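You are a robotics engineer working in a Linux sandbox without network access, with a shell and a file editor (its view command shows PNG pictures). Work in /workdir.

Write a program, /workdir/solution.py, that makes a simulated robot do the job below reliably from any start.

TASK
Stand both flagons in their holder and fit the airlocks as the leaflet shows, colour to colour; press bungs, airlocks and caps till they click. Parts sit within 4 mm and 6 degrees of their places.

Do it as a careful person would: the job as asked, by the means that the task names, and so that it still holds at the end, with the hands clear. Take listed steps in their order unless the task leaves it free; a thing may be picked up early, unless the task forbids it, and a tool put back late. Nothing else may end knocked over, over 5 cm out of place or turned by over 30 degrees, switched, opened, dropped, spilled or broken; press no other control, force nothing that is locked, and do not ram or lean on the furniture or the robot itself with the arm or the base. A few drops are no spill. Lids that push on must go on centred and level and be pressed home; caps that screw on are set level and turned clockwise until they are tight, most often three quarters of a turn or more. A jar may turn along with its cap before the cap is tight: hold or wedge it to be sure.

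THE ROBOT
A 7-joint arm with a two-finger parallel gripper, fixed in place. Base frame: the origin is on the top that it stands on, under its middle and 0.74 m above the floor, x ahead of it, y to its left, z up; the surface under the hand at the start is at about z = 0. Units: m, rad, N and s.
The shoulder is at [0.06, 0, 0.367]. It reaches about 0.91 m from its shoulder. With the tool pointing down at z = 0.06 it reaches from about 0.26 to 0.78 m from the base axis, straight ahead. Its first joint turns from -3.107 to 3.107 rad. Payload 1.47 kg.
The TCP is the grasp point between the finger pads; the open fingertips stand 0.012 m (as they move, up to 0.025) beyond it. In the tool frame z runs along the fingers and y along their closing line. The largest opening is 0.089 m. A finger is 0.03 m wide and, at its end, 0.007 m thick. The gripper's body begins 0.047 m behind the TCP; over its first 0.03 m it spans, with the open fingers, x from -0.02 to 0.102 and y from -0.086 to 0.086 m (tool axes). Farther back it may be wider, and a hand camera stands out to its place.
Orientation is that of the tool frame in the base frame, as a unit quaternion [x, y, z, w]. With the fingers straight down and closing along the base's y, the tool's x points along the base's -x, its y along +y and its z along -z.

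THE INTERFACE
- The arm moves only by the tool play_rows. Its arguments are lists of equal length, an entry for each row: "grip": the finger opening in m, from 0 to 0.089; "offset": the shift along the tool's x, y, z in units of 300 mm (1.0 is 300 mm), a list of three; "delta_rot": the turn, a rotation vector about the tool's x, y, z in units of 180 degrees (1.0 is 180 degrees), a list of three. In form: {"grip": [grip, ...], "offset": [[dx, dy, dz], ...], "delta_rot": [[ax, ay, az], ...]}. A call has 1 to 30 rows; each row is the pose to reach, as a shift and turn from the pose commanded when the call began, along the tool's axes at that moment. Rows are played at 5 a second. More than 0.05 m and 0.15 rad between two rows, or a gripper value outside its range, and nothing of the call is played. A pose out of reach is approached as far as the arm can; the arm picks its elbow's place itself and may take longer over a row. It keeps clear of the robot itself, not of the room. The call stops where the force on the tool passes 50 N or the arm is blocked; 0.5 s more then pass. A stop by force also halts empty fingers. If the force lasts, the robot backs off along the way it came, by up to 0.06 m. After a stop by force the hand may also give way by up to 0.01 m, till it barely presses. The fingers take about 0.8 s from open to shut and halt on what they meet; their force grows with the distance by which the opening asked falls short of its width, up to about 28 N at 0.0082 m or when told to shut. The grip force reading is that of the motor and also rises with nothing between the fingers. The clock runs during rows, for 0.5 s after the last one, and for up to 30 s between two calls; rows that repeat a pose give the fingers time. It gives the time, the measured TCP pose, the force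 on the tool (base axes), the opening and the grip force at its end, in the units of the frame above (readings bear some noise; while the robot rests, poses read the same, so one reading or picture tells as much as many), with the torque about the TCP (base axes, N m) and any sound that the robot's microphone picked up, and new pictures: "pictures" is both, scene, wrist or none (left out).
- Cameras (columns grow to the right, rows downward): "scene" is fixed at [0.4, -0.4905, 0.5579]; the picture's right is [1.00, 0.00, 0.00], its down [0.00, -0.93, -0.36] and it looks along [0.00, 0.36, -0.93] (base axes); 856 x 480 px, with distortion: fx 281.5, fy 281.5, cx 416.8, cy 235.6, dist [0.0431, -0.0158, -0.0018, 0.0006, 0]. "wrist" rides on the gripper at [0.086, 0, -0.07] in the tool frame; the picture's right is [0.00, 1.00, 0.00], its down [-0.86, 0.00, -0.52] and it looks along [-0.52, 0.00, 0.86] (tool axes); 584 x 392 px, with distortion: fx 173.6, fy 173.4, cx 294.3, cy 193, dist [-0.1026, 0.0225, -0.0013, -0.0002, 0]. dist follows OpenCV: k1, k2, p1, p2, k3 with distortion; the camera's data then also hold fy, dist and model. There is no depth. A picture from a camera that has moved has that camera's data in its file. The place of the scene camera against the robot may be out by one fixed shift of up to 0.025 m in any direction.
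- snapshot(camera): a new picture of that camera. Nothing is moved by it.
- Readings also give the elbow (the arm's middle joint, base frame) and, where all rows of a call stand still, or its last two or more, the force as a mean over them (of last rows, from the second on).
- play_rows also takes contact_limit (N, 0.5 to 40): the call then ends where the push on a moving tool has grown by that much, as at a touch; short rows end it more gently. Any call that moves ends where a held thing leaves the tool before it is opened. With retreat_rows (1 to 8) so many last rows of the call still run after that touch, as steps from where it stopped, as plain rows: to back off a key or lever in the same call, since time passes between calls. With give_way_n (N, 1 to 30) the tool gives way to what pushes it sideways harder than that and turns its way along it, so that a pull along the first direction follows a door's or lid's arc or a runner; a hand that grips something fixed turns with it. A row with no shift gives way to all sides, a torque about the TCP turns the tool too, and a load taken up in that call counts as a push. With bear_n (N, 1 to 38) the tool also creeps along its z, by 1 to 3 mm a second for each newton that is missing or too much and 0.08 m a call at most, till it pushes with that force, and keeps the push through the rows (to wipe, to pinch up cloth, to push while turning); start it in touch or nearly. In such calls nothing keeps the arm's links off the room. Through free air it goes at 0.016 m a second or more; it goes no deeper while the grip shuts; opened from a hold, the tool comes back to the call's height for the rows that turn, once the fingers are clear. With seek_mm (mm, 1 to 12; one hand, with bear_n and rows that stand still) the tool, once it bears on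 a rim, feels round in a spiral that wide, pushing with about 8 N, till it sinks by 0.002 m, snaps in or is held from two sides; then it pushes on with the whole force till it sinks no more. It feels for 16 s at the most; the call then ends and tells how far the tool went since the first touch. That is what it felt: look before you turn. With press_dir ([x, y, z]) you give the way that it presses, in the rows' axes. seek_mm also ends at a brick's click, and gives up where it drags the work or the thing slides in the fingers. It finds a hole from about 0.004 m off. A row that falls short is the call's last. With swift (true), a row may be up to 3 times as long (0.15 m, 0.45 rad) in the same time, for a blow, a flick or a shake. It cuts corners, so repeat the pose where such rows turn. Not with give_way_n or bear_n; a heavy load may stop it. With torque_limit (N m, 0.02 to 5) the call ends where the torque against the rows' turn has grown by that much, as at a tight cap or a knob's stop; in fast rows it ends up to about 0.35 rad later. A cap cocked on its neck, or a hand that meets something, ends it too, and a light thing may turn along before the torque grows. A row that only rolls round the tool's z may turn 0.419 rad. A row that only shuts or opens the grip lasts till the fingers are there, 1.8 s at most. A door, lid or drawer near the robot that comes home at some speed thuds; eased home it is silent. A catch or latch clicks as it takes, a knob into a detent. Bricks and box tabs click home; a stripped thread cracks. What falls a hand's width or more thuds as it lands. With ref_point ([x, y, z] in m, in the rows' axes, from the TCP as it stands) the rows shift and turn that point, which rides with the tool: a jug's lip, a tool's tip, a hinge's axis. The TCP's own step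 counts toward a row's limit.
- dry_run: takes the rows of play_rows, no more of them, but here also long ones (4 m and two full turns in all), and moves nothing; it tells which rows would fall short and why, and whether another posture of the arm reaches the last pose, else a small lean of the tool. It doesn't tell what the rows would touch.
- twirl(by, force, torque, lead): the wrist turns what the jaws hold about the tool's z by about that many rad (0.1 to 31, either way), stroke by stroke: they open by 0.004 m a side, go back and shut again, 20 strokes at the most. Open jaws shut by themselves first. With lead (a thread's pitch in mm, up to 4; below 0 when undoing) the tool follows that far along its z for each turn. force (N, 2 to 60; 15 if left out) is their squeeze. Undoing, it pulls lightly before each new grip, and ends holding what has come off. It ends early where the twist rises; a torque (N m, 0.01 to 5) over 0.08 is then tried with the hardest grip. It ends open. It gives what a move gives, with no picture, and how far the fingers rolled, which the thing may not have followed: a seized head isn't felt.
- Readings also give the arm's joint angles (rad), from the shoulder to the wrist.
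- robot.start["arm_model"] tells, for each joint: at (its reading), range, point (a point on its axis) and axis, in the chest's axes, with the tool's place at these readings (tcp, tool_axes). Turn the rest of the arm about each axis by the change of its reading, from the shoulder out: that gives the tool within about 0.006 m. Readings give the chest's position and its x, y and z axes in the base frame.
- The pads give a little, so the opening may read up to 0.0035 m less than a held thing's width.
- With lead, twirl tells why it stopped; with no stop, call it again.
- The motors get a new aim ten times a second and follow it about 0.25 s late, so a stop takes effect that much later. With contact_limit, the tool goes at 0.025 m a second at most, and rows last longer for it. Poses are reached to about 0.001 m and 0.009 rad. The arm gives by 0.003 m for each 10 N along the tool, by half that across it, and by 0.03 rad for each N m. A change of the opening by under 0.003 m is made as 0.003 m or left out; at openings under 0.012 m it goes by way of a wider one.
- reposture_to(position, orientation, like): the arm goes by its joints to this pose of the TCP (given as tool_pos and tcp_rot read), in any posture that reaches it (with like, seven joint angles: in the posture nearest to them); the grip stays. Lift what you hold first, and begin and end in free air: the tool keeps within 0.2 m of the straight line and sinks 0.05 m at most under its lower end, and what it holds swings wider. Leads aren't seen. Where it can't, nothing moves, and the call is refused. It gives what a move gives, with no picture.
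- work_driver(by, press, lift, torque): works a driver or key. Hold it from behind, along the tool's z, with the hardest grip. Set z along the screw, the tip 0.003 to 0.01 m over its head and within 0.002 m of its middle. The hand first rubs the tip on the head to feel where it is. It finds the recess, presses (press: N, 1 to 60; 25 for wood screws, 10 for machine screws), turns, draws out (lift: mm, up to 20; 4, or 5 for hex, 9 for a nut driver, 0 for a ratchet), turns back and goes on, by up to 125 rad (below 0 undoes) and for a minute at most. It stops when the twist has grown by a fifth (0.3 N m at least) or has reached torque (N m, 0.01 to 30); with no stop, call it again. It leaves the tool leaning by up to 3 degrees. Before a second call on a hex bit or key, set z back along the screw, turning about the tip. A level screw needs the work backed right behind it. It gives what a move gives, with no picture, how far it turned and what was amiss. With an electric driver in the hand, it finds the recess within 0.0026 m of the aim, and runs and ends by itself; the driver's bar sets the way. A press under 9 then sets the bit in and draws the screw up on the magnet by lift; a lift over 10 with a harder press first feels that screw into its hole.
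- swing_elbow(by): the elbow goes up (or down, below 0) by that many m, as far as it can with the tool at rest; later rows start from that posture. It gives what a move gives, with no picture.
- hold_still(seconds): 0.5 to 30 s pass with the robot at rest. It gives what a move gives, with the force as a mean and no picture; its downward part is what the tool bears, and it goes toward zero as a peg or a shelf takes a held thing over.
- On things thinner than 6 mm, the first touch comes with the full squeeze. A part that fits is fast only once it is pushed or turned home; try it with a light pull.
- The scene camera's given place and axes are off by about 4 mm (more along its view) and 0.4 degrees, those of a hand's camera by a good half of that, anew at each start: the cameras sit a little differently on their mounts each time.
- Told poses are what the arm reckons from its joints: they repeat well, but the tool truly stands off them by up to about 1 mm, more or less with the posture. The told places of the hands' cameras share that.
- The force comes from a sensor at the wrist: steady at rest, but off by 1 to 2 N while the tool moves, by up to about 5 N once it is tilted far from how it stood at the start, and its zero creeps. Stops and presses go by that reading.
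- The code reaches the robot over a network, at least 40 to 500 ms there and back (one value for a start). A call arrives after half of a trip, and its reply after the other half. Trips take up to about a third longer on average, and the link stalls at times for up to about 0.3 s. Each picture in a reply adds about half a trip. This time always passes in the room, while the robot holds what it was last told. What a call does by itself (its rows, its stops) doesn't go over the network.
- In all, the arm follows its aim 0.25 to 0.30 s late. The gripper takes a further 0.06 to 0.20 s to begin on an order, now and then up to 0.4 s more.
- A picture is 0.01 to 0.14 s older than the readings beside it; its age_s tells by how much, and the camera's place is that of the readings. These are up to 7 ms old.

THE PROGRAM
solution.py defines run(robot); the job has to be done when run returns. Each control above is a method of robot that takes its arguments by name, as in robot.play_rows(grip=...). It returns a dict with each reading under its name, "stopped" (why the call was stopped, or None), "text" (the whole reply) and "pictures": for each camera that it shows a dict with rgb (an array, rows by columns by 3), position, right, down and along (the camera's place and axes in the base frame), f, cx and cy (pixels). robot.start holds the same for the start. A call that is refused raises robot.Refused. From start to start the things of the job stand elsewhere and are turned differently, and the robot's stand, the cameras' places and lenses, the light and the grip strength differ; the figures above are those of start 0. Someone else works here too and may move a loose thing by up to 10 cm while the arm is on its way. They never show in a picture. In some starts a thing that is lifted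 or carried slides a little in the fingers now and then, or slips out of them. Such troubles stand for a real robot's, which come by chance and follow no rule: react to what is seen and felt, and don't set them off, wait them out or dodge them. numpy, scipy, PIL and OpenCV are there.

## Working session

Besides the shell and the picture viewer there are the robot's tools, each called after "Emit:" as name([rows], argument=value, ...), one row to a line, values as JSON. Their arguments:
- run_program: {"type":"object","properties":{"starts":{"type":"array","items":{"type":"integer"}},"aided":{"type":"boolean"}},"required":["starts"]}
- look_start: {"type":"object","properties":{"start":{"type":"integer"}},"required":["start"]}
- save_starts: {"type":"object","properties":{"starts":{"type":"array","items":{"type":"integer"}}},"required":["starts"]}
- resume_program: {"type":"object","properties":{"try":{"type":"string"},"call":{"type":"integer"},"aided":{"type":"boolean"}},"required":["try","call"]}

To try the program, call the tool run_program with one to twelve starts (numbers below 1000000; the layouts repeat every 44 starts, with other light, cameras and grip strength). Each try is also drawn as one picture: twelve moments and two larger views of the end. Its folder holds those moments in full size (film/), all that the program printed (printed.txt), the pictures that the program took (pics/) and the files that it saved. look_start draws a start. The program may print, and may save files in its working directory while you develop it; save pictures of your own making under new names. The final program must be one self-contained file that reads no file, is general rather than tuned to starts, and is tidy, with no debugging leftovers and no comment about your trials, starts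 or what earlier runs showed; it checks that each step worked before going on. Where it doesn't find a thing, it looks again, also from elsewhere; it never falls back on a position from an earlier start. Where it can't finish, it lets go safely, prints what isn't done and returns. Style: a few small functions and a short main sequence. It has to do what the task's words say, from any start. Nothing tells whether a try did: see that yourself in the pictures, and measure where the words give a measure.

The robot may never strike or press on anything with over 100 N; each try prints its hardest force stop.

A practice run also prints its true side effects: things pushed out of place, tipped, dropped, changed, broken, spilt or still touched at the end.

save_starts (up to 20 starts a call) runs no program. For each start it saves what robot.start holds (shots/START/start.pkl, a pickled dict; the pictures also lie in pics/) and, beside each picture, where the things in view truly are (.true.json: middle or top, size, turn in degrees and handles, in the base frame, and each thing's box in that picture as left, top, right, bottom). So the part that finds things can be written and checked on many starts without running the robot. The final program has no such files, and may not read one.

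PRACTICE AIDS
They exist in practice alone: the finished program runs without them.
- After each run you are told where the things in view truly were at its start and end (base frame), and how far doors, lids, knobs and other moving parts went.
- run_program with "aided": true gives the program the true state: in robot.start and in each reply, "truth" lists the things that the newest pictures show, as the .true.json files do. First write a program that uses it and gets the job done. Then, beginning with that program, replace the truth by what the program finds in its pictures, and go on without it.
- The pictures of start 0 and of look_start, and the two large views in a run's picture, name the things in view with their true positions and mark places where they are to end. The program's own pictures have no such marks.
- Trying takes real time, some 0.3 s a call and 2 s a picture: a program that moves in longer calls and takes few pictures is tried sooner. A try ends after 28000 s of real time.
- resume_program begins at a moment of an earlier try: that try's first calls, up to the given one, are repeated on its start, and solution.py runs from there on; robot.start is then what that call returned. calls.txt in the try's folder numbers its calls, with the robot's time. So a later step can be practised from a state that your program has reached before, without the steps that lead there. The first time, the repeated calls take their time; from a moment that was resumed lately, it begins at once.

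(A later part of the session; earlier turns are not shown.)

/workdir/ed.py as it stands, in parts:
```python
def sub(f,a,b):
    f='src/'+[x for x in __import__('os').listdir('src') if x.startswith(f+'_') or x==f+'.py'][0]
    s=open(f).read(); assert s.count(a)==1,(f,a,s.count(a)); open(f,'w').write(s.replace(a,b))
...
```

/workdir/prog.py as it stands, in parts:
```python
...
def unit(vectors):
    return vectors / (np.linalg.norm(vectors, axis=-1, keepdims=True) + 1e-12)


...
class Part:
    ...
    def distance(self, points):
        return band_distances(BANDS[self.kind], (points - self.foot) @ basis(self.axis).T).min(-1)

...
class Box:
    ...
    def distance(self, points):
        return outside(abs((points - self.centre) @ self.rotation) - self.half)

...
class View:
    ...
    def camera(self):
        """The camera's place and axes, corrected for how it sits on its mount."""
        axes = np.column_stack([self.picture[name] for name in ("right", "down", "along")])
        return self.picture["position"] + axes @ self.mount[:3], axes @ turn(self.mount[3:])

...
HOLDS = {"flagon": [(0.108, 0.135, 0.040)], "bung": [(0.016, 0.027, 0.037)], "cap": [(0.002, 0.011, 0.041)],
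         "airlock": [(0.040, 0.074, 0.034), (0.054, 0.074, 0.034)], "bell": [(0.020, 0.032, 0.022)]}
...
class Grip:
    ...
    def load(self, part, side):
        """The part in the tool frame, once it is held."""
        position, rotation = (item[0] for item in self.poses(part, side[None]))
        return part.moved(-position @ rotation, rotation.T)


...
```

```bash
cd /workdir && ls && cat src/g_hand.py
```

```text
build.sh
cal1.npy
clean.py
e1.py
e2.py
e3.py
e4.py
e5.py
e6.py
ed.py
fake.py
final_run38.py
final_run44.py
final_run50.py
fit.py
geo.py
kin.py
lib0.py
logs.py
mkres.py
model1.py
mont.py
old
pics
prog.py
runs
shots
show.py
sm.py
snaps.py
solution.py
src
src_bak10
src_bak11
src_bak7
src_bak8
src_bak9
start0
sv
sv.py
t10.py
t11.py
t12.py
t12b.py
t13.py
t14.py
t15.py
t16.py
t17.py
t18.py
t19.py
t20.py
t21.py
t22.py
t23.py
t24.py
t25.py
t26.py
t27.py
t28.py
t29.py
t3.py
t30.py
t31.py
t32.py
t33.py
t34.py
t35.py
t36.py
t37.py
t38.py
t39.py
t4.py
t40.py
t41.py
t42.py
t43.py
t44.py
t45.py
t46.py
t5.py
t6.py
t7.py
t8.py
t9.py
t_bell.py
t_cal.py
t_close.py
t_dbg.py
t_exam.py
t_grip.py
t_hem.py
t_inv.py
t_leaf.py
t_load.py
t_maps.py
t_mem.py
t_mouth.py
t_nudge.py
t_plan.py
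t_press.py
t_ring.py
t_stock.py
t_why.py
tr.sh
v
zoom.py
# ---------------------------------------------------------------- taking and putting

# Where the pads may sit on each part: from height, to height, and the width there. The spare holds only move it.
HOLDS = {"flagon": [(0.108, 0.135, 0.040)], "bung": [(0.016, 0.027, 0.037)], "cap": [(0.002, 0.011, 0.041)],
         "airlock": [(0.040, 0.074, 0.034), (0.054, 0.074, 0.034)], "bell": [(0.020, 0.032, 0.022)]}
SPARE_HOLDS = {"bell": [(0.006, 0.026, 0.022)], "airlock": [(-0.004, 0.031, 0.014), (0.025, 0.074, 0.034)]}
BELLY = 0.035, 0.085, 0.072
HOVER = 0.09


@dataclass
class Grip:
    """A way to hold a part: where, how far the hand leans off its axis, which way round, and how wide it opens."""
    low: float
    width: float
    lean: float
    inset: float
    flip: int
    play: float
    manner: str = "from the top"

    def poses(self, part, sides):
        """Tool positions and rotations for a hand that comes from each of these sides."""
        sides = unit(sides - np.outer(sides @ part.axis, part.axis))
        if self.manner == "by both ends":
            middle = part.at(self.low) + np.cross(part.axis, sides) * self.inset
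            return (middle + sides * (fingertip(self.width) - 0.006),
                    tool_frames(-sides, np.tile(self.flip * part.axis, (len(sides), 1))))
        if self.manner == "from the foot":
            part = part.reversed()
        pointing = -part.axis * np.cos(self.lean) - sides * np.sin(self.lean)
        edge = sides * np.cos(self.lean) - part.axis * np.sin(self.lean)
        tips = part.at(self.low) - sides * self.inset - edge * 0.015
        return tips - pointing * fingertip(self.width), tool_frames(pointing, self.flip * np.cross(part.axis, sides))

    def load(self, part, side):
        """The part in the tool frame, once it is held."""
        position, rotation = (item[0] for item in self.poses(part, side[None]))
        return part.moved(-position @ rotation, rotation.T)


def grip_leans(part, goal):
    """How far the hand may lean off the part's axis in order to bring it to the goal, the best angles first."""
    if part.stands:
        return np.radians((52, 45, 60, 75, 90) if goal.lies else (0, 15, 30, 45, 60, 75))
    if not part.lies:
        return np.radians((128, 135, 120) * goal.lies)
    if goal.lies:
        return np.radians((90, 75, 105, 60, 120, 45, 135))
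    return np.radians((60, 75, 90) if part.kind == "flagon" else (60, 45, 75, 90))


def grips(part, goal):
    """The grips that suit both the part's pose and its goal, each with a cost."""
    holds = HOLDS[part.kind] + SPARE_HOLDS.get(part.kind, []) * goal.lies
    if part.kind == "flagon" and part.lies:
        holds = [BELLY]
    if part.kind == "airlock" and part.lies and goal.lies:
        for flip, inset in product((1, -1), (0, 0.006, -0.006)):
            grip = Grip(part.length / 2, part.length, 0, inset, flip, WIDE - part.length, "by both ends")
            yield 5 + 2 * bool(inset), grip
    for (rank, (low, high, width)), (order, lean) in product(enumerate(holds), enumerate(grip_leans(part, goal))):
        if low < 0 and not (part.lies and order == 0):
            continue
        manner = "from the foot" if lean > 1.6 else "from the top"
        if lean > 1.6:
            low, high, lean = max(part.length - high, 0.002), part.length - low, np.pi - lean
        inset = 0.015 * (lean * 4 / np.pi - 1)
        if part.lies or goal.lies:
            inset = min(inset, width / 2 - 0.003 - 0.03 * np.cos(lean))
        if low + max(-inset, 0) * np.tan(lean) < high - 0.003:
            for flip, play in product((1, -1) if lean else (1,), (0.022, 0.010)):
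                grip = Grip(low, width, lean, inset, flip, min(play, WIDE - width), manner)
                yield rank + order + 2 * (play < 0.02), grip


def placings(load, goal):
    """Tool positions and rotations that bring the load to the goal, from every side that suits the goal."""
    first = swing(load.axis, goal.axis + 1e-9)
    if goal.lies:
        rotations = np.stack([basis(goal.axis, UP).T @ basis(load.axis, -UP)])
    else:
        rotations = turn(np.outer(np.arange(24) * np.pi / 12, goal.axis)) @ first
    return goal.foot - rotations @ load.foot, rotations


def rate_placings(cell, load, goals, gaps, **options):
    return cell.rate(*joined(placings(load, goal) for goal in goals), gaps, **options)


def choose_grip(cell, part, goals, gone=(), extra=()):
    """The best grip for taking the part to one of the goals, the sides it may come from, and postures over them.

    Repeated setbacks give the lesser grips a turn."""
    rolls = np.array([0, 0.2, -0.2, 0.4, -0.4, 0.6, -0.6, 0.85, -0.85])
    sides = unit(UP + np.outer(rolls, np.cross(UP, part.axis))) if part.lies else around(48)
    best, least, variety = None, np.inf, 2 * max(cell.setbacks - 1, 0)
    options = [(bias + variety * cell.luck.random(), grip) for bias, grip in grips(part, goals[0])]
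    for bias, grip in sorted(options, key=lambda entry: entry[0]):
        if bias + 1 >= least:
            break
        gaps = [grip.width, grip.width + grip.play]
        joints, cost = cell.rate(*grip.poses(part, sides), gaps, (0, 0.03, HOVER), ignore=[part, *gone], extra=extra)
        cost += 5 * abs(rolls) if part.lies else 0
        if bias + cost.min() < least:
            placing = rate_placings(cell, grip.load(part, sides[0]), goals, gaps[:1], heights=(0, 0.05),
                                    ignore=[part, *gone, *cell.stack(part.colour)])[1]
            if (total := bias + cost.min() + placing.min()) < least:
                best, least = (grip, sides, joints, cost), total
    return best


def close_in(cell, part, grip, side):
    """Come down on the part in stages, checking each time where it is."""
    arm, leeway = cell.arm, LYING if part.lies else STANDING
    for height in (0.035, 0):
        others = [other.hoops() for other in cell.others(part) if other.top[2] > part.heart[2] + 0.04]
        views, guesses = [cell.look().without(others)], [replace(part), replace(part)]
        scores = [refine(views, guess, leeway, roam) for guess, roam in zip(guesses, (False, True))]
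        moves = np.linalg.norm([guess.heart - part.heart for guess in guesses], axis=1)
        seen, score, move = max(zip(guesses, scores, moves), key=lambda entry: entry[1] - 40 * entry[2])
        if move > (0.012 if score > 1 else 0.003 if score > 0.35 else -1):
            raise Trouble(f"the {part} is not where it was")
        part.foot, part.axis = seen.foot, seen.axis
        position, rotation = (item[0] for item in grip.poses(part, side[None]))
        way = position + away(rotation) * height - arm.position
        if arm.shift(way, 0.005, rotation @ arm.rotation.T, contact_limit=6):
            cell.touches += 1
            raise Trouble(f"the fingers met something by the {part}")


def pick(cell, part, goals):
    """Take the part in a grip that lets it be put at one of the goals."""
    arm, choice, cell.target = cell.arm, choose_grip(cell, part, goals), part
    if not choice:
        raise Trouble(f"there is no room to take the {part}")
    grip, sides, joints, cost = choice
    arm.grip(grip.width + grip.play)
    side = sides[cell.travel(joints, cost)]
    close_in(cell, part, grip, side)
    arm.grip(0)
    if not -0.007 < arm.gap - grip.width < 0.003:
        arm.grip(grip.width + grip.play)
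        raise Trouble(f"the fingers did not close on the {part}")
    cell.held, part.foot, part.handled, arm.clicked = grip.load(part, side), None, True, False
    if stopped := arm.shift(away(arm.rotation) * 0.05, 0.01):
        raise Trouble(f"the {part} did not come up ({stopped})")


def load_pose(cell):
    return cell.held.moved(cell.arm.position, cell.arm.rotation)


def sight_mouth(cell, view):
    """Correct by sight the place of what the load goes into."""
    base = cell.base(cell.held)
    seen, views = replace(base), [view.without([load_pose(cell).hoops()])]
    if (cell.held.kind != "airlock" and align(views, [seen], STANDING) > 0.25
            and np.linalg.norm(seen.foot - base.foot) < 0.004):
        base.foot = seen.foot


def sight_load(cell, view):
    """Check by sight whether the part has slid down in the fingers."""
    arm, load = cell.arm, load_pose(cell)
    guesses = [replace(load, foot=load.foot - UP * slide) for slide in (0, 0.005, 0.01)]
    shares = [align([view], [guess], (FIXED, FIXED, 0.005, FIXED, FIXED, FIXED)) for guess in guesses]
    if max(shares) > 0.25:
        seen = guesses[np.argmax(shares + np.array([0.08, 0, 0]))]
        cell.held = seen.moved(-arm.position @ arm.rotation, arm.rotation.T)


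def bring(cell, foot, axis, **options):
    """Move the load's foot to this point, and turn it onto this axis."""
    arm, load = cell.arm, load_pose(cell)
    rotation = swing(load.axis, axis)
    return arm.shift(foot - rotation @ (load.foot - arm.position) - arm.position, 0.004, rotation, **options)


def release(cell):
    """Let go of the part where it is, and draw the hand up clear of it."""
    arm, part, load = cell.arm, cell.target, load_pose(cell)
    arm.grip(arm.gap + 0.004)
    arm.grip(arm.opening + 0.010)
    part.foot, part.axis, cell.held = load.foot, load.axis, None
    lowest = (arm.position + np.vstack(finger_blocks(arm.gap)) @ arm.rotation.T)[:, 2].min()
    arm.shift(UP * max(load.hoops()[:, 2].max() + 0.015 - lowest, 0.05), 0.01)


def awkwardness(cell, part, spots):
    """A cost for each spot, which is low on a bare stretch of table within easy reach."""
    spots = spots * (1, 1, 0)
    room = np.min([thing.distance(spots + 0.015 * UP) for thing in cell.things(part)]
                  + [np.linalg.norm(spots - ring.foot, axis=1) - 0.08 for ring in cell.rings.values()], 0)
    return (10 * ramp(room, 0.11, 0) + 15 * ramp(abs(np.linalg.norm(spots, axis=1) - 0.48), 0.12, 0.39)
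            + cell.setbacks * cell.luck.random(len(spots)))


def free_places(cell, part, near):
    """Groups of poses for the part on the handiest spot near this point: standing if it can, and lying."""
    spots = cell.spots((-0.4, 0.4), (-0.18, 0.16), 0.02)
    spot = spots[np.argmin(awkwardness(cell, part, spots) + 3 * np.linalg.norm(spots - near, axis=1))]
    return [[replace(part, foot=spot - axis * (1, 1, 0) * part.length / 2 + UP * resting(part.kind, axis), axis=axis)
             for axis in axes] for axes in [[UP]] * (part.kind != "airlock") + [around(12)]]


def put_down(cell):
    """Set the held part down on a bare stretch of table, turned so that it can be taken from there to its seat."""
    arm, part, choices = cell.arm, cell.target, []
    for goals in free_places(cell, part, arm.position):
        joints, cost = rate_placings(cell, cell.held, goals, [arm.gap + 0.014], heights=(0.008, 0.06))
        if np.isfinite(cost).any():
            choices.append((joints, cost + [5 * goal.lies + 30 * (not choose_grip(cell, goal, [cell.seat(part)]))
                                            for goal in goals]))
    if not choices:
        raise Trouble(f"there is no room to put the {part} down")
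    cell.travel(*joined(choices))
    arm.shift(-UP * 0.07, 0.002, contact_limit=3)
    release(cell)


def let_in(cell, part):
    """Lower the load into its mouth. Where it catches on the rim, lean on it lightly, then feel for the way in."""
    arm, inside = cell.arm, INSIDE[part.kind]
    depth = HOLDS["bell"][0][0] if part.kind == "bell" else MOUTH[part.kind] - SEAT[part.kind] + 0.001
    arm.shift(-UP * (depth + 0.004), 0.0005, contact_limit=3 if part.kind == "flagon" else 2)
    for feeling in () if part.kind == "bell" else ({}, {"seek_mm": 2}, {"seek_mm": 6}):
        if load_pose(cell).foot[2] > inside and arm.gap > EMPTY:
            arm.stay(10, bear_n=3, press_dir=(-UP @ arm.rotation).tolist(), **feeling)
    if load_pose(cell).foot[2] > inside:
        raise Trouble(f"the {part} did not go in")


def insert(cell, part):
    """Carry the held part over its mouth, line it up by sight, and let it in."""
    arm, rise = cell.arm, MOUTH[part.kind] - SEAT[part.kind]
    cell.travel(*rate_placings(cell, cell.held, [cell.seat(part)], [arm.gap + 0.014], heights=(0, rise + 0.035),
                               ignore=cell.stack(part.colour)))
    view = cell.look()
    if arm.gap < EMPTY:
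        raise Trouble(f"the {part} slipped out of the fingers")
    sight_load(cell, view)
    sight_mouth(cell, view)
    if bring(cell, cell.seat(part).at(rise + 0.004), UP, contact_limit=5):
        raise Trouble(f"the {part} met something on its way in")
    let_in(cell, part)
    release(cell)


def inspect(cell, part):
    """Check by sight that the part is on its seat. A bell only shows from above."""
    view = cell.look()
    if part.kind == "bell" and unit(view.camera()[0] - part.top)[2] < 0.55:
        view = cell.look_at(part.top, 0.2, -cell.frame[:, 1])
    if not shows_seated(cell, part, [view]):
        raise Trouble(f"the {part} does not sit in its place")


def poise(cell, point, gap, leans, way=0 * UP, **options):
    """Hover so that the fingertips can come down on the point and go on this way. Returns the TCP's offset from it."""
    touches = [Grip(0, gap, lean, -0.015 * (not lean), flip, 0) for lean, flip in product(leans, (1, -1))]
    positions, rotations = joined(touch.poses(Part("spot", "", point, UP), around(24)) for touch in touches)
    cost = 9 * (rotations[:, 2, 2] > -0.999)
    for share in (1, 0.5, 0) if way.any() else (0,):
        joints, more = cell.rate(positions + share * way, rotations, [gap, cell.arm.gap], (0, 0.04), **options)
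        cost = cost + more
    return positions[cell.travel(joints, cost)] - point


def ways_out(cell, part):
    """Short free ways along the table on which the part does not roll, the best ones first."""
    sides = around(32)[abs(around(32) @ part.axis) > 0.7] if part.lies else around(16)
    ways = np.vstack([sides * length for length in (0.03, 0.06, 0.1)])
    swept = part.hoops() + ways[:, None, None] * np.linspace(0.2, 1, 9)[:, None, None]
    ways = ways[np.min([thing.distance(swept).min((1, 2)) for thing in cell.things(part)], 0) > -0.004]
    cost = awkwardness(cell, part, part.heart + ways) - 10 * abs(unit(ways) @ part.axis)
    ways, goals = ways[cost.argsort()[:6]], free_places(cell, part, part.heart)[0]
    return sorted(ways, key=lambda way: not choose_grip(cell, replace(part, foot=part.foot + way), goals, [part]))


def nudge(cell, part):
    """Push a part that no grip suits into the open with the shut fingertips: from behind, or else by its top."""
    arm, hoops, cell.target = cell.arm, part.hoops(), part
    crown = np.r_[part.heart[:2], hoops[:, 2].max() - 0.002]
    upper = hoops[hoops[:, 2] > crown[2] - 0.006] - crown
    arm.grip(0)
    for behind, way in product((1, 0), [] if part.kind == "flagon" and part.stands else ways_out(cell, part)):
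        point = crown + behind * (unit(way) * ((upper @ unit(way)).min() - 0.018) - 0.006 * UP)
        way = way + behind * 0.008 * unit(way)
        with suppress(Trouble):
            aim = point + poise(cell, point, 0, (0, 0.4, 0.8), way, ignore=[part])
            arm.shift(aim - arm.position, 0.002, contact_limit=8)
            arm.shift(way, 0.004, contact_limit=12)
            part.foot = part.foot + (arm.position - aim) * (1, 1, 0)
            return arm.shift(UP * 0.05, 0.01)
    raise Trouble(f"there is no room to take the {part}")


def press(cell, part):
    """Push on the part's top with the fingertips till it clicks, holding the hand against the arm's outward give."""
    arm, gap = cell.arm, 0.022
    offset = poise(cell, cell.seat(part).top, gap, (0, 0.3), ignore=cell.stack(part.colour) + [part])
    inspect(cell, part)
    arm.grip(gap)
    aim = part.top + offset
    arm.shift(aim + UP * 0.006 - arm.position, 0.008, contact_limit=6)
    arm.stay(2)
    rest, asked = arm.force[2], np.zeros(3)
    for _ in range(40):
        push = arm.force[2] - rest
        if arm.clicked or push > 46 or arm.position[2] < aim[2] - 0.005:
            break
        down = UP + 0.3 * unit(aim * (1, 1, 0)) * (push > 2)
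        step = 0.7 * (aim - arm.position) * (1, 1, 0) - down * (0.0025 if push < 35 else 0.0015)
        asked = np.zeros(3) if arm.shift(step, 0.001) else asked + step
    arm.shift(-asked, 0.002)
    arm.shift(UP * 0.04, 0.01)
    if not arm.clicked:
        raise Trouble(f"the {part} did not click")
```

```bash
cd /workdir && cat t45.py t46.py; cat build.sh; cat ed.py
```

```text
"close_in: error along the line of sight, of prior and fits, against steepness"
import glob,re,pickle,numpy as np
from prog import *
LEN=dict(flagon=.135,bung=.027,airlock=.074,bell=.032,cap=.011)
num=lambda s:np.array(s.split(),float); A=[]
for f in sorted(glob.glob('runs/0[345]*/trace.txt')):
    run=int(f[5:8])
    if run<40 or run in (41,46,47,48): continue
    T=open(f).read().splitlines(); L=pickle.load(open(f[:-9]+'log.pkl','rb'))
    for n,l in enumerate(T):
        m=re.match(r'pick (\w+) (\w+) ok',l)
        if not m: continue
        I=[(k,int(T[k].split()[1])) for k in range(n) if T[k].startswith('LOOK')][-2:]
        row=[]; ok=True
        for k,i in I:
            d=L[i]; p=[Part(**q) for q in d['parts'] if q['kind']==m[2] and q['colour']==m[1]][0]; c=p.at(LEN[p.kind]/2)
            X=[x for x in d['truth'] or [] if x['name'].endswith(p.kind)]
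            r=[re.search(r'n1 (\S+) .*err \[(.*?)\]',T[k+j]) for j in (1,2)]
            if not X or not all(r): ok=False; break
            x=min(X,key=lambda x:np.linalg.norm(c-x['centre'])); sight=unit(d['pic']['position']-p.heart); h=unit(sight*(1,1,0))
            prior=(c-x['centre'])*1e3; E=[num(q[2]) for q in r]; j=int(np.argmax([float(q[1])-.04*np.linalg.norm(e-prior) for q,e in zip(r,E)]))
            row+=[sight[2],prior@h,E[j]@h,prior@np.cross(UP,h),E[j]@np.cross(UP,h)]
        if ok: A.append((m[2]+('/lies' if p.lies else ''),row))
pickle.dump(A,open('v/t45.pkl','wb'))
import pickle,numpy as np
A=pickle.load(open('v/t45.pkl','rb')); rms=lambda x:'%.1f/%.1f'%(np.sqrt(np.mean(x**2)),abs(x).max())
for k in sorted({a for a,_ in A}):
    R=np.array([r for a,r in A if a==k])
    for lo,hi in ((-1,.35),(.35,.5),(.5,.65),(.65,.8),(.8,1.1)):
        G=R[(R[:,5]>=lo)&(R[:,5]<hi)]
        if len(G)>1: print(k,lo,hi,'n',len(G),'steep1 %.2f'%G[:,0].mean(),'along: prior',rms(G[:,1]),'fit1',rms(G[:,2]),'fit2',rms(G[:,7]),'bias2 %.1f'%G[:,7].mean(),'| across: prior',rms(G[:,3]),'fit2',rms(G[:,9]))
#!/bin/sh
cd /workdir; cat src/[a-z]_*.py > prog.py
if [ "$1" = final ]; then cp prog.py solution.py; elif [ -n "$1" ]; then cat prog.py src/$1.py src/dev.py > solution.py; else cat prog.py src/dev.py > solution.py; fi
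python3 -c "import solution"
def sub(f,a,b):
    f='src/'+[x for x in __import__('os').listdir('src') if x.startswith(f+'_') or x==f+'.py'][0]
    s=open(f).read(); assert s.count(a)==1,(f,a,s.count(a)); open(f,'w').write(s.replace(a,b))
def between(f,a,b,new):
    f='src/'+[x for x in __import__('os').listdir('src') if x.startswith(f+'_') or x==f+'.py'][0]
    s=open(f).read(); i=s.index(a); j=s.index(b,i) if b else len(s); open(f,'w').write(s[:i]+new+s[j:])
```

```bash
cd /workdir && python3 t46.py; grep -n "def ramp" -A4 src/*.py; grep -n "INSIDE\|^MOUTH\|^SEAT" src/*.py | head; cat src/z_main.py
```

```text
airlock -1 0.35 n 9 steep1 0.53 along: prior 0.7/1.3 fit1 0.5/0.9 fit2 1.5/3.8 bias2 0.9 | across: prior 0.3/0.5 fit2 0.7/1.2
airlock 0.65 0.8 n 4 steep1 0.82 along: prior 0.4/0.7 fit1 1.3/2.0 fit2 2.4/3.3 bias2 -2.3 | across: prior 0.8/1.4 fit2 1.2/1.6
airlock 0.8 1.1 n 4 steep1 1.00 along: prior 0.6/1.0 fit1 1.0/1.8 fit2 1.2/1.7 bias2 0.9 | across: prior 0.1/0.1 fit2 0.5/1.0
airlock/lies 0.35 0.5 n 52 steep1 0.71 along: prior 0.7/1.7 fit1 1.0/3.4 fit2 1.2/4.6 bias2 -0.0 | across: prior 0.8/2.2 fit2 0.7/1.8
airlock/lies 0.5 0.65 n 39 steep1 0.73 along: prior 0.6/1.4 fit1 0.9/1.8 fit2 1.0/2.3 bias2 0.5 | across: prior 0.6/1.7 fit2 0.8/1.8
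airlock/lies 0.65 0.8 n 34 steep1 0.86 along: prior 0.7/1.7 fit1 0.7/1.5 fit2 1.0/2.2 bias2 -0.7 | across: prior 0.6/1.7 fit2 0.4/1.1
airlock/lies 0.8 1.1 n 48 steep1 0.96 along: prior 0.6/1.6 fit1 0.9/2.6 fit2 1.0/3.3 bias2 -0.5 | across: prior 0.7/2.1 fit2 0.8/1.9
bell 0.35 0.5 n 8 steep1 0.70 along: prior 0.3/0.6 fit1 0.5/1.0 fit2 1.8/3.7 bias2 -1.6 | across: prior 0.9/1.6 fit2 0.8/1.5
bell 0.5 0.65 n 11 steep1 0.78 along: prior 0.6/1.1 fit1 1.6/4.3 fit2 2.3/5.9 bias2 -1.7 | across: prior 0.8/1.6 fit2 0.5/1.1
bell 0.65 0.8 n 16 steep1 0.86 along: prior 0.6/1.4 fit1 0.6/1.3 fit2 1.0/2.3 bias2 -0.7 | across: prior 0.5/1.2 fit2 0.7/1.5
bell 0.8 1.1 n 88 steep1 0.93 along: prior 0.7/2.4 fit1 0.8/2.1 fit2 0.9/2.4 bias2 -0.7 | across: prior 0.8/1.9 fit2 0.8/3.0
bell/lies 0.65 0.8 n 2 steep1 0.84 along: prior 0.6/0.9 fit1 0.4/0.4 fit2 1.0/1.4 bias2 -0.8 | across: prior 0.7/1.0 fit2 0.4/0.5
bell/lies 0.8 1.1 n 2 steep1 0.99 along: prior 0.7/0.8 fit1 1.4/1.8 fit2 1.2/1.6 bias2 -0.7 | across: prior 0.4/0.4 fit2 0.9/1.2
bung 0.35 0.5 n 4 steep1 0.66 along: prior 1.1/2.0 fit1 1.3/2.3 fit2 2.2/3.3 bias2 -2.0 | across: prior 0.5/1.0 fit2 0.7/1.1
bung 0.5 0.65 n 15 steep1 0.76 along: prior 0.8/1.6 fit1 0.6/1.3 fit2 0.9/1.8 bias2 -0.5 | across: prior 0.7/1.5 fit2 0.7/1.5
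bung 0.65 0.8 n 24 steep1 0.84 along: prior 0.5/1.4 fit1 0.6/1.2 fit2 0.9/1.7 bias2 -0.6 | across: prior 0.6/1.4 fit2 0.6/1.0
bung 0.8 1.1 n 84 steep1 0.91 along: prior 0.8/2.0 fit1 0.7/1.8 fit2 0.9/2.1 bias2 -0.5 | across: prior 0.8/2.9 fit2 0.7/1.9
cap 0.5 0.65 n 8 steep1 0.76 along: prior 0.7/0.9 fit1 0.7/1.0 fit2 0.6/1.2 bias2 -0.1 | across: prior 0.4/1.0 fit2 0.7/1.2
cap 0.65 0.8 n 37 steep1 0.84 along: prior 0.6/1.3 fit1 0.5/1.5 fit2 0.6/1.5 bias2 0.1 | across: prior 0.7/2.2 fit2 0.6/1.9
cap 0.8 1.1 n 78 steep1 0.91 along: prior 0.7/2.4 fit1 0.5/1.3 fit2 0.6/1.4 bias2 -0.2 | across: prior 0.9/2.2 fit2 0.8/2.1
cap/lies 0.8 1.1 n 3 steep1 0.98 along: prior 0.7/0.9 fit1 1.0/1.3 fit2 1.0/1.7 bias2 -0.7 | across: prior 0.6/0.8 fit2 0.8/1.0
flagon 0.65 0.8 n 13 steep1 0.86 along: prior 0.7/1.3 fit1 0.7/1.4 fit2 0.8/1.7 bias2 -0.4 | across: prior 0.6/1.4 fit2 0.6/1.7
flagon 0.8 1.1 n 116 steep1 0.95 along: prior 0.7/2.2 fit1 0.8/1.9 fit2 1.0/2.4 bias2 -0.7 | across: prior 0.7/2.0 fit2 0.7/2.1
flagon/lies 0.35 0.5 n 2 steep1 0.64 along: prior 0.5/0.7 fit1 0.7/1.0 fit2 0.4/0.5 bias2 -0.4 | across: prior 0.3/0.3 fit2 0.5/0.7
src/b_vision.py:3:def ramp(values, start, end):
src/b_vision.py-4-    return np.clip((values - start) / (end - start), 0, 1)
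src/b_vision.py-5-
src/b_vision.py-6-
src/b_vision.py-7-def hues(rgb):
src/e_cell.py:7:SEAT = {"flagon": BOARD, "bung": 0.133, "airlock": 0.140, "bell": 0.180, "cap": 0.206}
src/e_cell.py:8:INSIDE = {"flagon": 0.021, "bung": 0.1395, "airlock": 0.1495, "bell": 0.200, "cap": 0.2105}
src/e_cell.py:9:MOUTH = {"flagon": 0.031, "bung": 0.147, "airlock": 0.160, "bell": 0.214, "cap": 0.214}
src/g_hand.py:224:    arm, inside = cell.arm, INSIDE[part.kind]
# ---------------------------------------------------------------- the job

def set_aside(cell, part):
    """Move the part, or first a neighbour that hems it in, to a bare stretch of table."""
    near = [other for other in cell.others(part) if other not in cell.done and other.distance(part.heart) < 0.12]
    near.sort(key=lambda other: other.distance(part.heart))
    own = free_places(cell, part, part.heart)
    for count, mover in enumerate([part, *near]):
        if any(choose_grip(cell, part, goals, near[:count]) for goals in own):
            for goals in free_places(cell, mover, mover.heart):
                if choose_grip(cell, mover, goals):
                    pick(cell, mover, goals)
                    put_down(cell)
                    return search(cell, mover)
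    nudge(cell, part)
    search(cell, part)


def make_room(cell, part):
    """Move the part aside if it is in the flagons' way, or could not be taken once they stand."""
    towers = [replace(ring, kind="tower") for ring in cell.rings.values()]
    if part.foot is None:
        search(cell, part)
    for _ in range(3):
        if (np.linalg.norm(part.heart - cell.centre) > 0.25
                or choose_grip(cell, part, [cell.seat(part)], cell.parts[:cell.parts.index(part)], towers)):
            return
        set_aside(cell, part)


def fetch(cell, part):
    """Take the part in a grip that lets it be fitted, moving it or its neighbours first if need be."""
    if part.foot is None:
        search(cell, part)
    for _ in range(3):
        if choose_grip(cell, part, [cell.seat(part)]):
            break
        set_aside(cell, part)
    pick(cell, part, [cell.seat(part)])


def fit(cell, part):
    cell.target = part
    if not cell.seated(part):
        fetch(cell, part)
        insert(cell, part)
    if part.kind in ("bung", "airlock", "cap") and not cell.arm.clicked:
        press(cell, part)
    inspect(cell, part)
    cell.done.append(part)


def let_go(cell):
    """Empty the hand gently, and draw it up."""
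    arm = cell.arm
    arm.shift(away(arm.rotation) * 0.05, 0.01)
    if cell.held and arm.gap > EMPTY:
        put_down(cell)
    elif cell.held:
        release(cell)


def persist(cell, step, *parts):
    """Carry out the step. After a setback, let go, find the part in question, and try again."""
    cell.touches = 0
    for cell.setbacks in range(8):
        try:
            if cell.setbacks:
                let_go(cell)
                if cell.target not in [None, *cell.done]:
                    search(cell, cell.target)
            return step(cell, *parts)
        except (Trouble, cell.arm.robot.Refused) as trouble:
            print(f"Setback: {trouble}.")
    raise Trouble("too many setbacks")


def run(robot):
    cell = Cell(robot)
    try:
        persist(cell, survey)
        for part in cell.parts[2:]:
            persist(cell, make_room, part)
        for part in cell.parts:
            persist(cell, fit, part)
        print("Both flagons stand in the holder with their airlocks fitted.")
    except Trouble as trouble:
        print(f"Stopped after {trouble}. Not done:", ", ".join(map(str, cell.parts[len(cell.done):])))
    with suppress(Trouble, robot.Refused):
        let_go(cell)
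```

```bash
cd /workdir && cat src/c_fit.py
```

```text
def outline(part, eye):
    """The part's edges that show from the eye: points counted from its foot, directions, the band on each side."""
    bands, frame = opaque(part.kind), basis(part.axis, eye - part.foot)
    local, length = frame @ (eye - part.foot), max(band[1] for band in bands)
    walls = [band for band in bands if band[5] != "dark"]
    corners = [(band[2], height, band[5]) for band in walls for height in band[:2]]
    circles = {corner[:2] for corner in corners if corners.count(corner) == 1}
    circles |= {(band[4], height) for band in walls for height in band[:2] if band[4] and height in (0, length)}
    pieces = []
    for radius, height in sorted(circles):
        spokes = around(int(12 + 1.2 * radius))
        pieces.append(np.c_[(spokes * radius + UP * height) * MM, np.cross(UP, spokes)])
    for (low, high, radius, *_), side in product(walls, (1, -1)):
        if radius * MM < local[0]:
            spoke = heading(side * np.arccos(radius * MM / local[0]))
            pieces += [np.r_[(spoke * radius + UP * height) * MM, UP][None] for height in np.arange(low + 1, high, 2.5)]
    points, tangents = np.hsplit(np.vstack(pieces), 2)
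    rays, depths = unit(points - local), np.arange(-70, 70, 1.5)[:, None] * MM
    free = band_distances(bands, points[:, None] + rays[:, None] * depths[:46]).min((1, 2)) > -0.3 * MM
    points, tangents, rays = points[free], tangents[free], rays[free]
    beside = points[:, None] + unit(np.cross(rays, tangents))[:, None] * [[-MM], [MM]]
    hits = band_distances(bands, beside[:, :, None] + rays[:, None, None] * depths).reshape(len(rays), 2, -1) < 0.4 * MM
    return points @ frame, tangents @ frame, np.where(hits.any(2), hits.argmax(2) % len(bands), -1)


def nearest_edges(view, part, points, tangents, sides, reach):
    """For each point: the pixel of a fitting edge near it, the direction across that edge, and how clear it is."""
    pixels = view.pixels(points)
    along = unit(view.pixels(points + 0.1 * MM * tangents) - pixels)
    across, steps = along[:, ::-1] * (-1, 1), np.arange(-reach - 2, reach + 2.1, 0.25)
    lines = pixels[:, None] + across[:, None] * steps[:, None]

    def sample(image, shift=0.0):
        return cv2.remap(image, (lines + shift * along[:, None]).astype(np.float32), None, cv2.INTER_CUBIC)

    shown = np.clip([sample(view.maps[shade(band[5], part.colour)]) for band in opaque(part.kind)], 0, 1)
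    shown = shown[np.where(sides < 0, sides[:, ::-1], sides), np.arange(len(points))[:, None]]
    shown = np.where(sides[..., None] < 0, 1 - shown, shown)
    fitting = 0.15 + shown[:, 0, :-14] * shown[:, 1, 14:]
    colours = sample(view.rgb, -0.7) + sample(view.rgb) + sample(view.rgb, 0.7)
    slope = np.linalg.norm(gaussian_filter1d(colours, 2.5, axis=1, order=1), axis=2)
    before, here, after = slope[:, 6:-8], slope[:, 7:-7], slope[:, 8:-6]
    steps = steps[7:-7] + np.clip(0.125 * (before - after) / np.minimum(before - 2 * here + after, -1e-9), -0.2, 0.2)
    strength = ((here >= before) & (here > after)) * fitting * here ** 2 / (here ** 2 + 60)
    best = np.arange(len(points)), (strength * here ** 0.5 * np.exp(-(steps / reach) ** 2)).argmax(1)
    return pixels + across * steps[best][:, None], across, strength[best]


def align(views, parts, leeway, calibrate=False):
    """Shift and tilt the parts till their outlines lie on edges in the pictures; returns the share that does.

    leeway tells how far heart and axis may plausibly go along the base's axes."""
    firsts, mount = [replace(part) for part in parts], views[0].mount
    scale = np.r_[np.tile(leeway, len(parts)), [0.006] * 3 * calibrate, [0.01] * 3 * calibrate]
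    changes = np.zeros(len(scale))

    def misfits(changes):
        steps = (changes * scale).reshape(-1, 2, 3)
        if calibrate:
            mount[:] = steps[-1].ravel()
        for part, first, (shift, lean) in zip(parts, firsts, steps):
            part.axis = unit(first.axis + lean)
            part.foot = grounded(part.kind, part.foot + first.heart + shift - part.heart, part.axis)
        return [((view.pixels(part.foot + points @ swing(axis, part.axis).T) - pixels) * across).sum(1)
                for view, part, axis, points, pixels, across, _ in marks]

    def costs(changes):
        return np.concatenate([changes] + [misfit / np.hypot(1, misfit * 2 / reach) * mark[-1] * 0.5
                                           for misfit, mark in zip(misfits(changes), marks)])

    for reach in (6, 4, 2.5, 1.5):
        marks = []
        for view, part in product(views, parts):
            points, tangents, sides = outline(part, view.camera()[0])
            seen = view.read("dark", part.foot + points)[1]
            if seen.sum() > 10:
                marks.append((view, part, part.axis, points[seen], *nearest_edges(
                    view, part, part.foot + points[seen], tangents[seen], sides[seen], reach)))
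        if not marks:
            return 0.0
        changes = least_squares(costs, changes, ftol=1e-3, max_nfev=10).x
        left = misfits(changes)
    return np.mean(np.concatenate([(abs(misfit) < 0.7) * mark[-1] for misfit, mark in zip(left, marks)]))


def polish(views, part, leeway):
    """Try poses round the part's present one, and keep the one that fits the colours best."""
    noise = np.random.default_rng(0).normal(size=(5, 120, 2, 3)) * np.reshape(leeway, (2, 3))
    noise[:, 0] = 0
    for steps, size in zip(noise, (1, 0.7, 0.45, 0.25, 0.12)):
        axes = unit(part.axis + size * steps[:, 1])
        feet = grounded(part.kind, part.heart + size * steps[:, 0] - axes * HEART[part.kind][0] * MM, axes)
        best = match(views, part, feet, axes).argmax()
        part.foot, part.axis = feet[best], axes[best]


FIXED = 1e-5
STANDING = (0.006, 0.006, FIXED, FIXED, FIXED, FIXED)
LYING = (0.006, 0.006, FIXED, 0.15, 0.15, FIXED)
FREE = (0.006, 0.006, 0.004, 0.15, 0.15, 0.15)
SURE = {"flagon": 0.08, "bung": 0.25, "airlock": 0.18, "bell": 0.32, "cap": 0.28}


def refine(views, part, leeway=None, roam=True):
    """Bring the part's pose into line with the pictures, and tell how well they show it there: over 1 is enough."""
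    leeway = leeway or (STANDING if abs(part.axis[2]) > 0.9999 else FREE)
    if roam:
        polish(views, part, leeway)
    return align(views, [part], leeway) * likeness(views, part) / SURE[part.kind]
```

```bash
cd /workdir && cat > t47.py <<'E'
import pickle,numpy as np
A=pickle.load(open('v/t45.pkl','rb')); rms=lambda x:'%.2f/%.1f'%(np.sqrt(np.mean(x**2)),abs(x).max())
for k in ('airlock','airlock/lies','bell','bung','cap','flagon'):
    R=np.array([r for a,r in A if a==k]); out=[k,'now',rms(R[:,7])]
    for L in (3,4,5,6,8):
        l1,l2=L*(1-R[:,0]**2),L*(1-R[:,5]**2)
        e1=R[:,2]-np.clip(R[:,2]-R[:,1],-l1,l1); e2=R[:,7]-np.clip(R[:,7]-e1,-l2,l2); out+=[L,rms(e2)]
    print(*out)
E
python3 t47.py
```

```text
airlock now 1.71/3.8 3 0.92/1.7 4 0.82/1.6 5 0.78/1.6 6 0.78/1.6 8 0.78/1.6
airlock/lies now 1.06/4.6 3 0.74/2.6 4 0.72/2.3 5 0.70/2.1 6 0.70/1.8 8 0.69/1.7
bell now 1.20/5.9 3 0.71/4.0 4 0.67/3.3 5 0.65/2.7 6 0.64/2.0 8 0.64/2.1
bung now 0.96/3.3 3 0.70/2.0 4 0.73/2.0 5 0.74/2.0 6 0.76/2.0 8 0.76/2.0
cap now 0.63/1.5 3 0.63/1.8 4 0.65/1.9 5 0.67/2.1 6 0.68/2.3 8 0.69/2.4
flagon now 1.02/2.4 3 0.78/2.3 4 0.74/2.2 5 0.72/2.2 6 0.70/2.2 8 0.68/2.1
```

```bash
cd /workdir && grep -n "def unit" -A3 src/a_shapes.py && python3 - <<'E'
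from ed import *
sub('g','''        part.foot, part.axis = seen.foot, seen.axis
        position, rotation = (item[0]''','''        sight = unit(part.heart - views[0].camera()[0])
        ahead, doubt = unit(sight * (1, 1, 0)), 0.005 * (1 - sight[2] ** 2)
        part.foot, part.axis = seen.foot - ahead * np.clip((seen.heart - part.heart) @ ahead, -doubt, doubt), seen.axis
        position, rotation = (item[0]''')
sub('g','''    """Come down on the part in stages, checking each time where it is."""''','''    """Come down on the part in stages, checking each time where it is. A slanting view tells little of distance."""''')
sub('g','''    depth = HOLDS["bell"][0][0] if part.kind == "bell" else''','''    depth = HOLDS["bell"][0][0] - 0.0015 if part.kind == "bell" else''')
E
./build.sh && awk 'length>120' prog.py; python3 - <<'E'
import random,glob,re
used={int(re.findall(r'\d+',d.split('/')[-1])[-1]) for d in glob.glob('/workdir/runs/*') if re.findall(r'\d+',d.split('/')[-1])}
r=random.SystemRandom(); print([x for x in (r.randrange(1000,1000000) for _ in range(14)) if x not in used][:12])
E
ls runs | tail -3
```

```text
45:def unit(vectors):
46-    return vectors / (np.linalg.norm(vectors, axis=-1, keepdims=True) + 1e-12)
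47-
48-
[684712, 356069, 669847, 452049, 13482, 827035, 552151, 896751, 846113, 309818, 212298, 777213]
051_start888059
051_start928443
051_start932512
```

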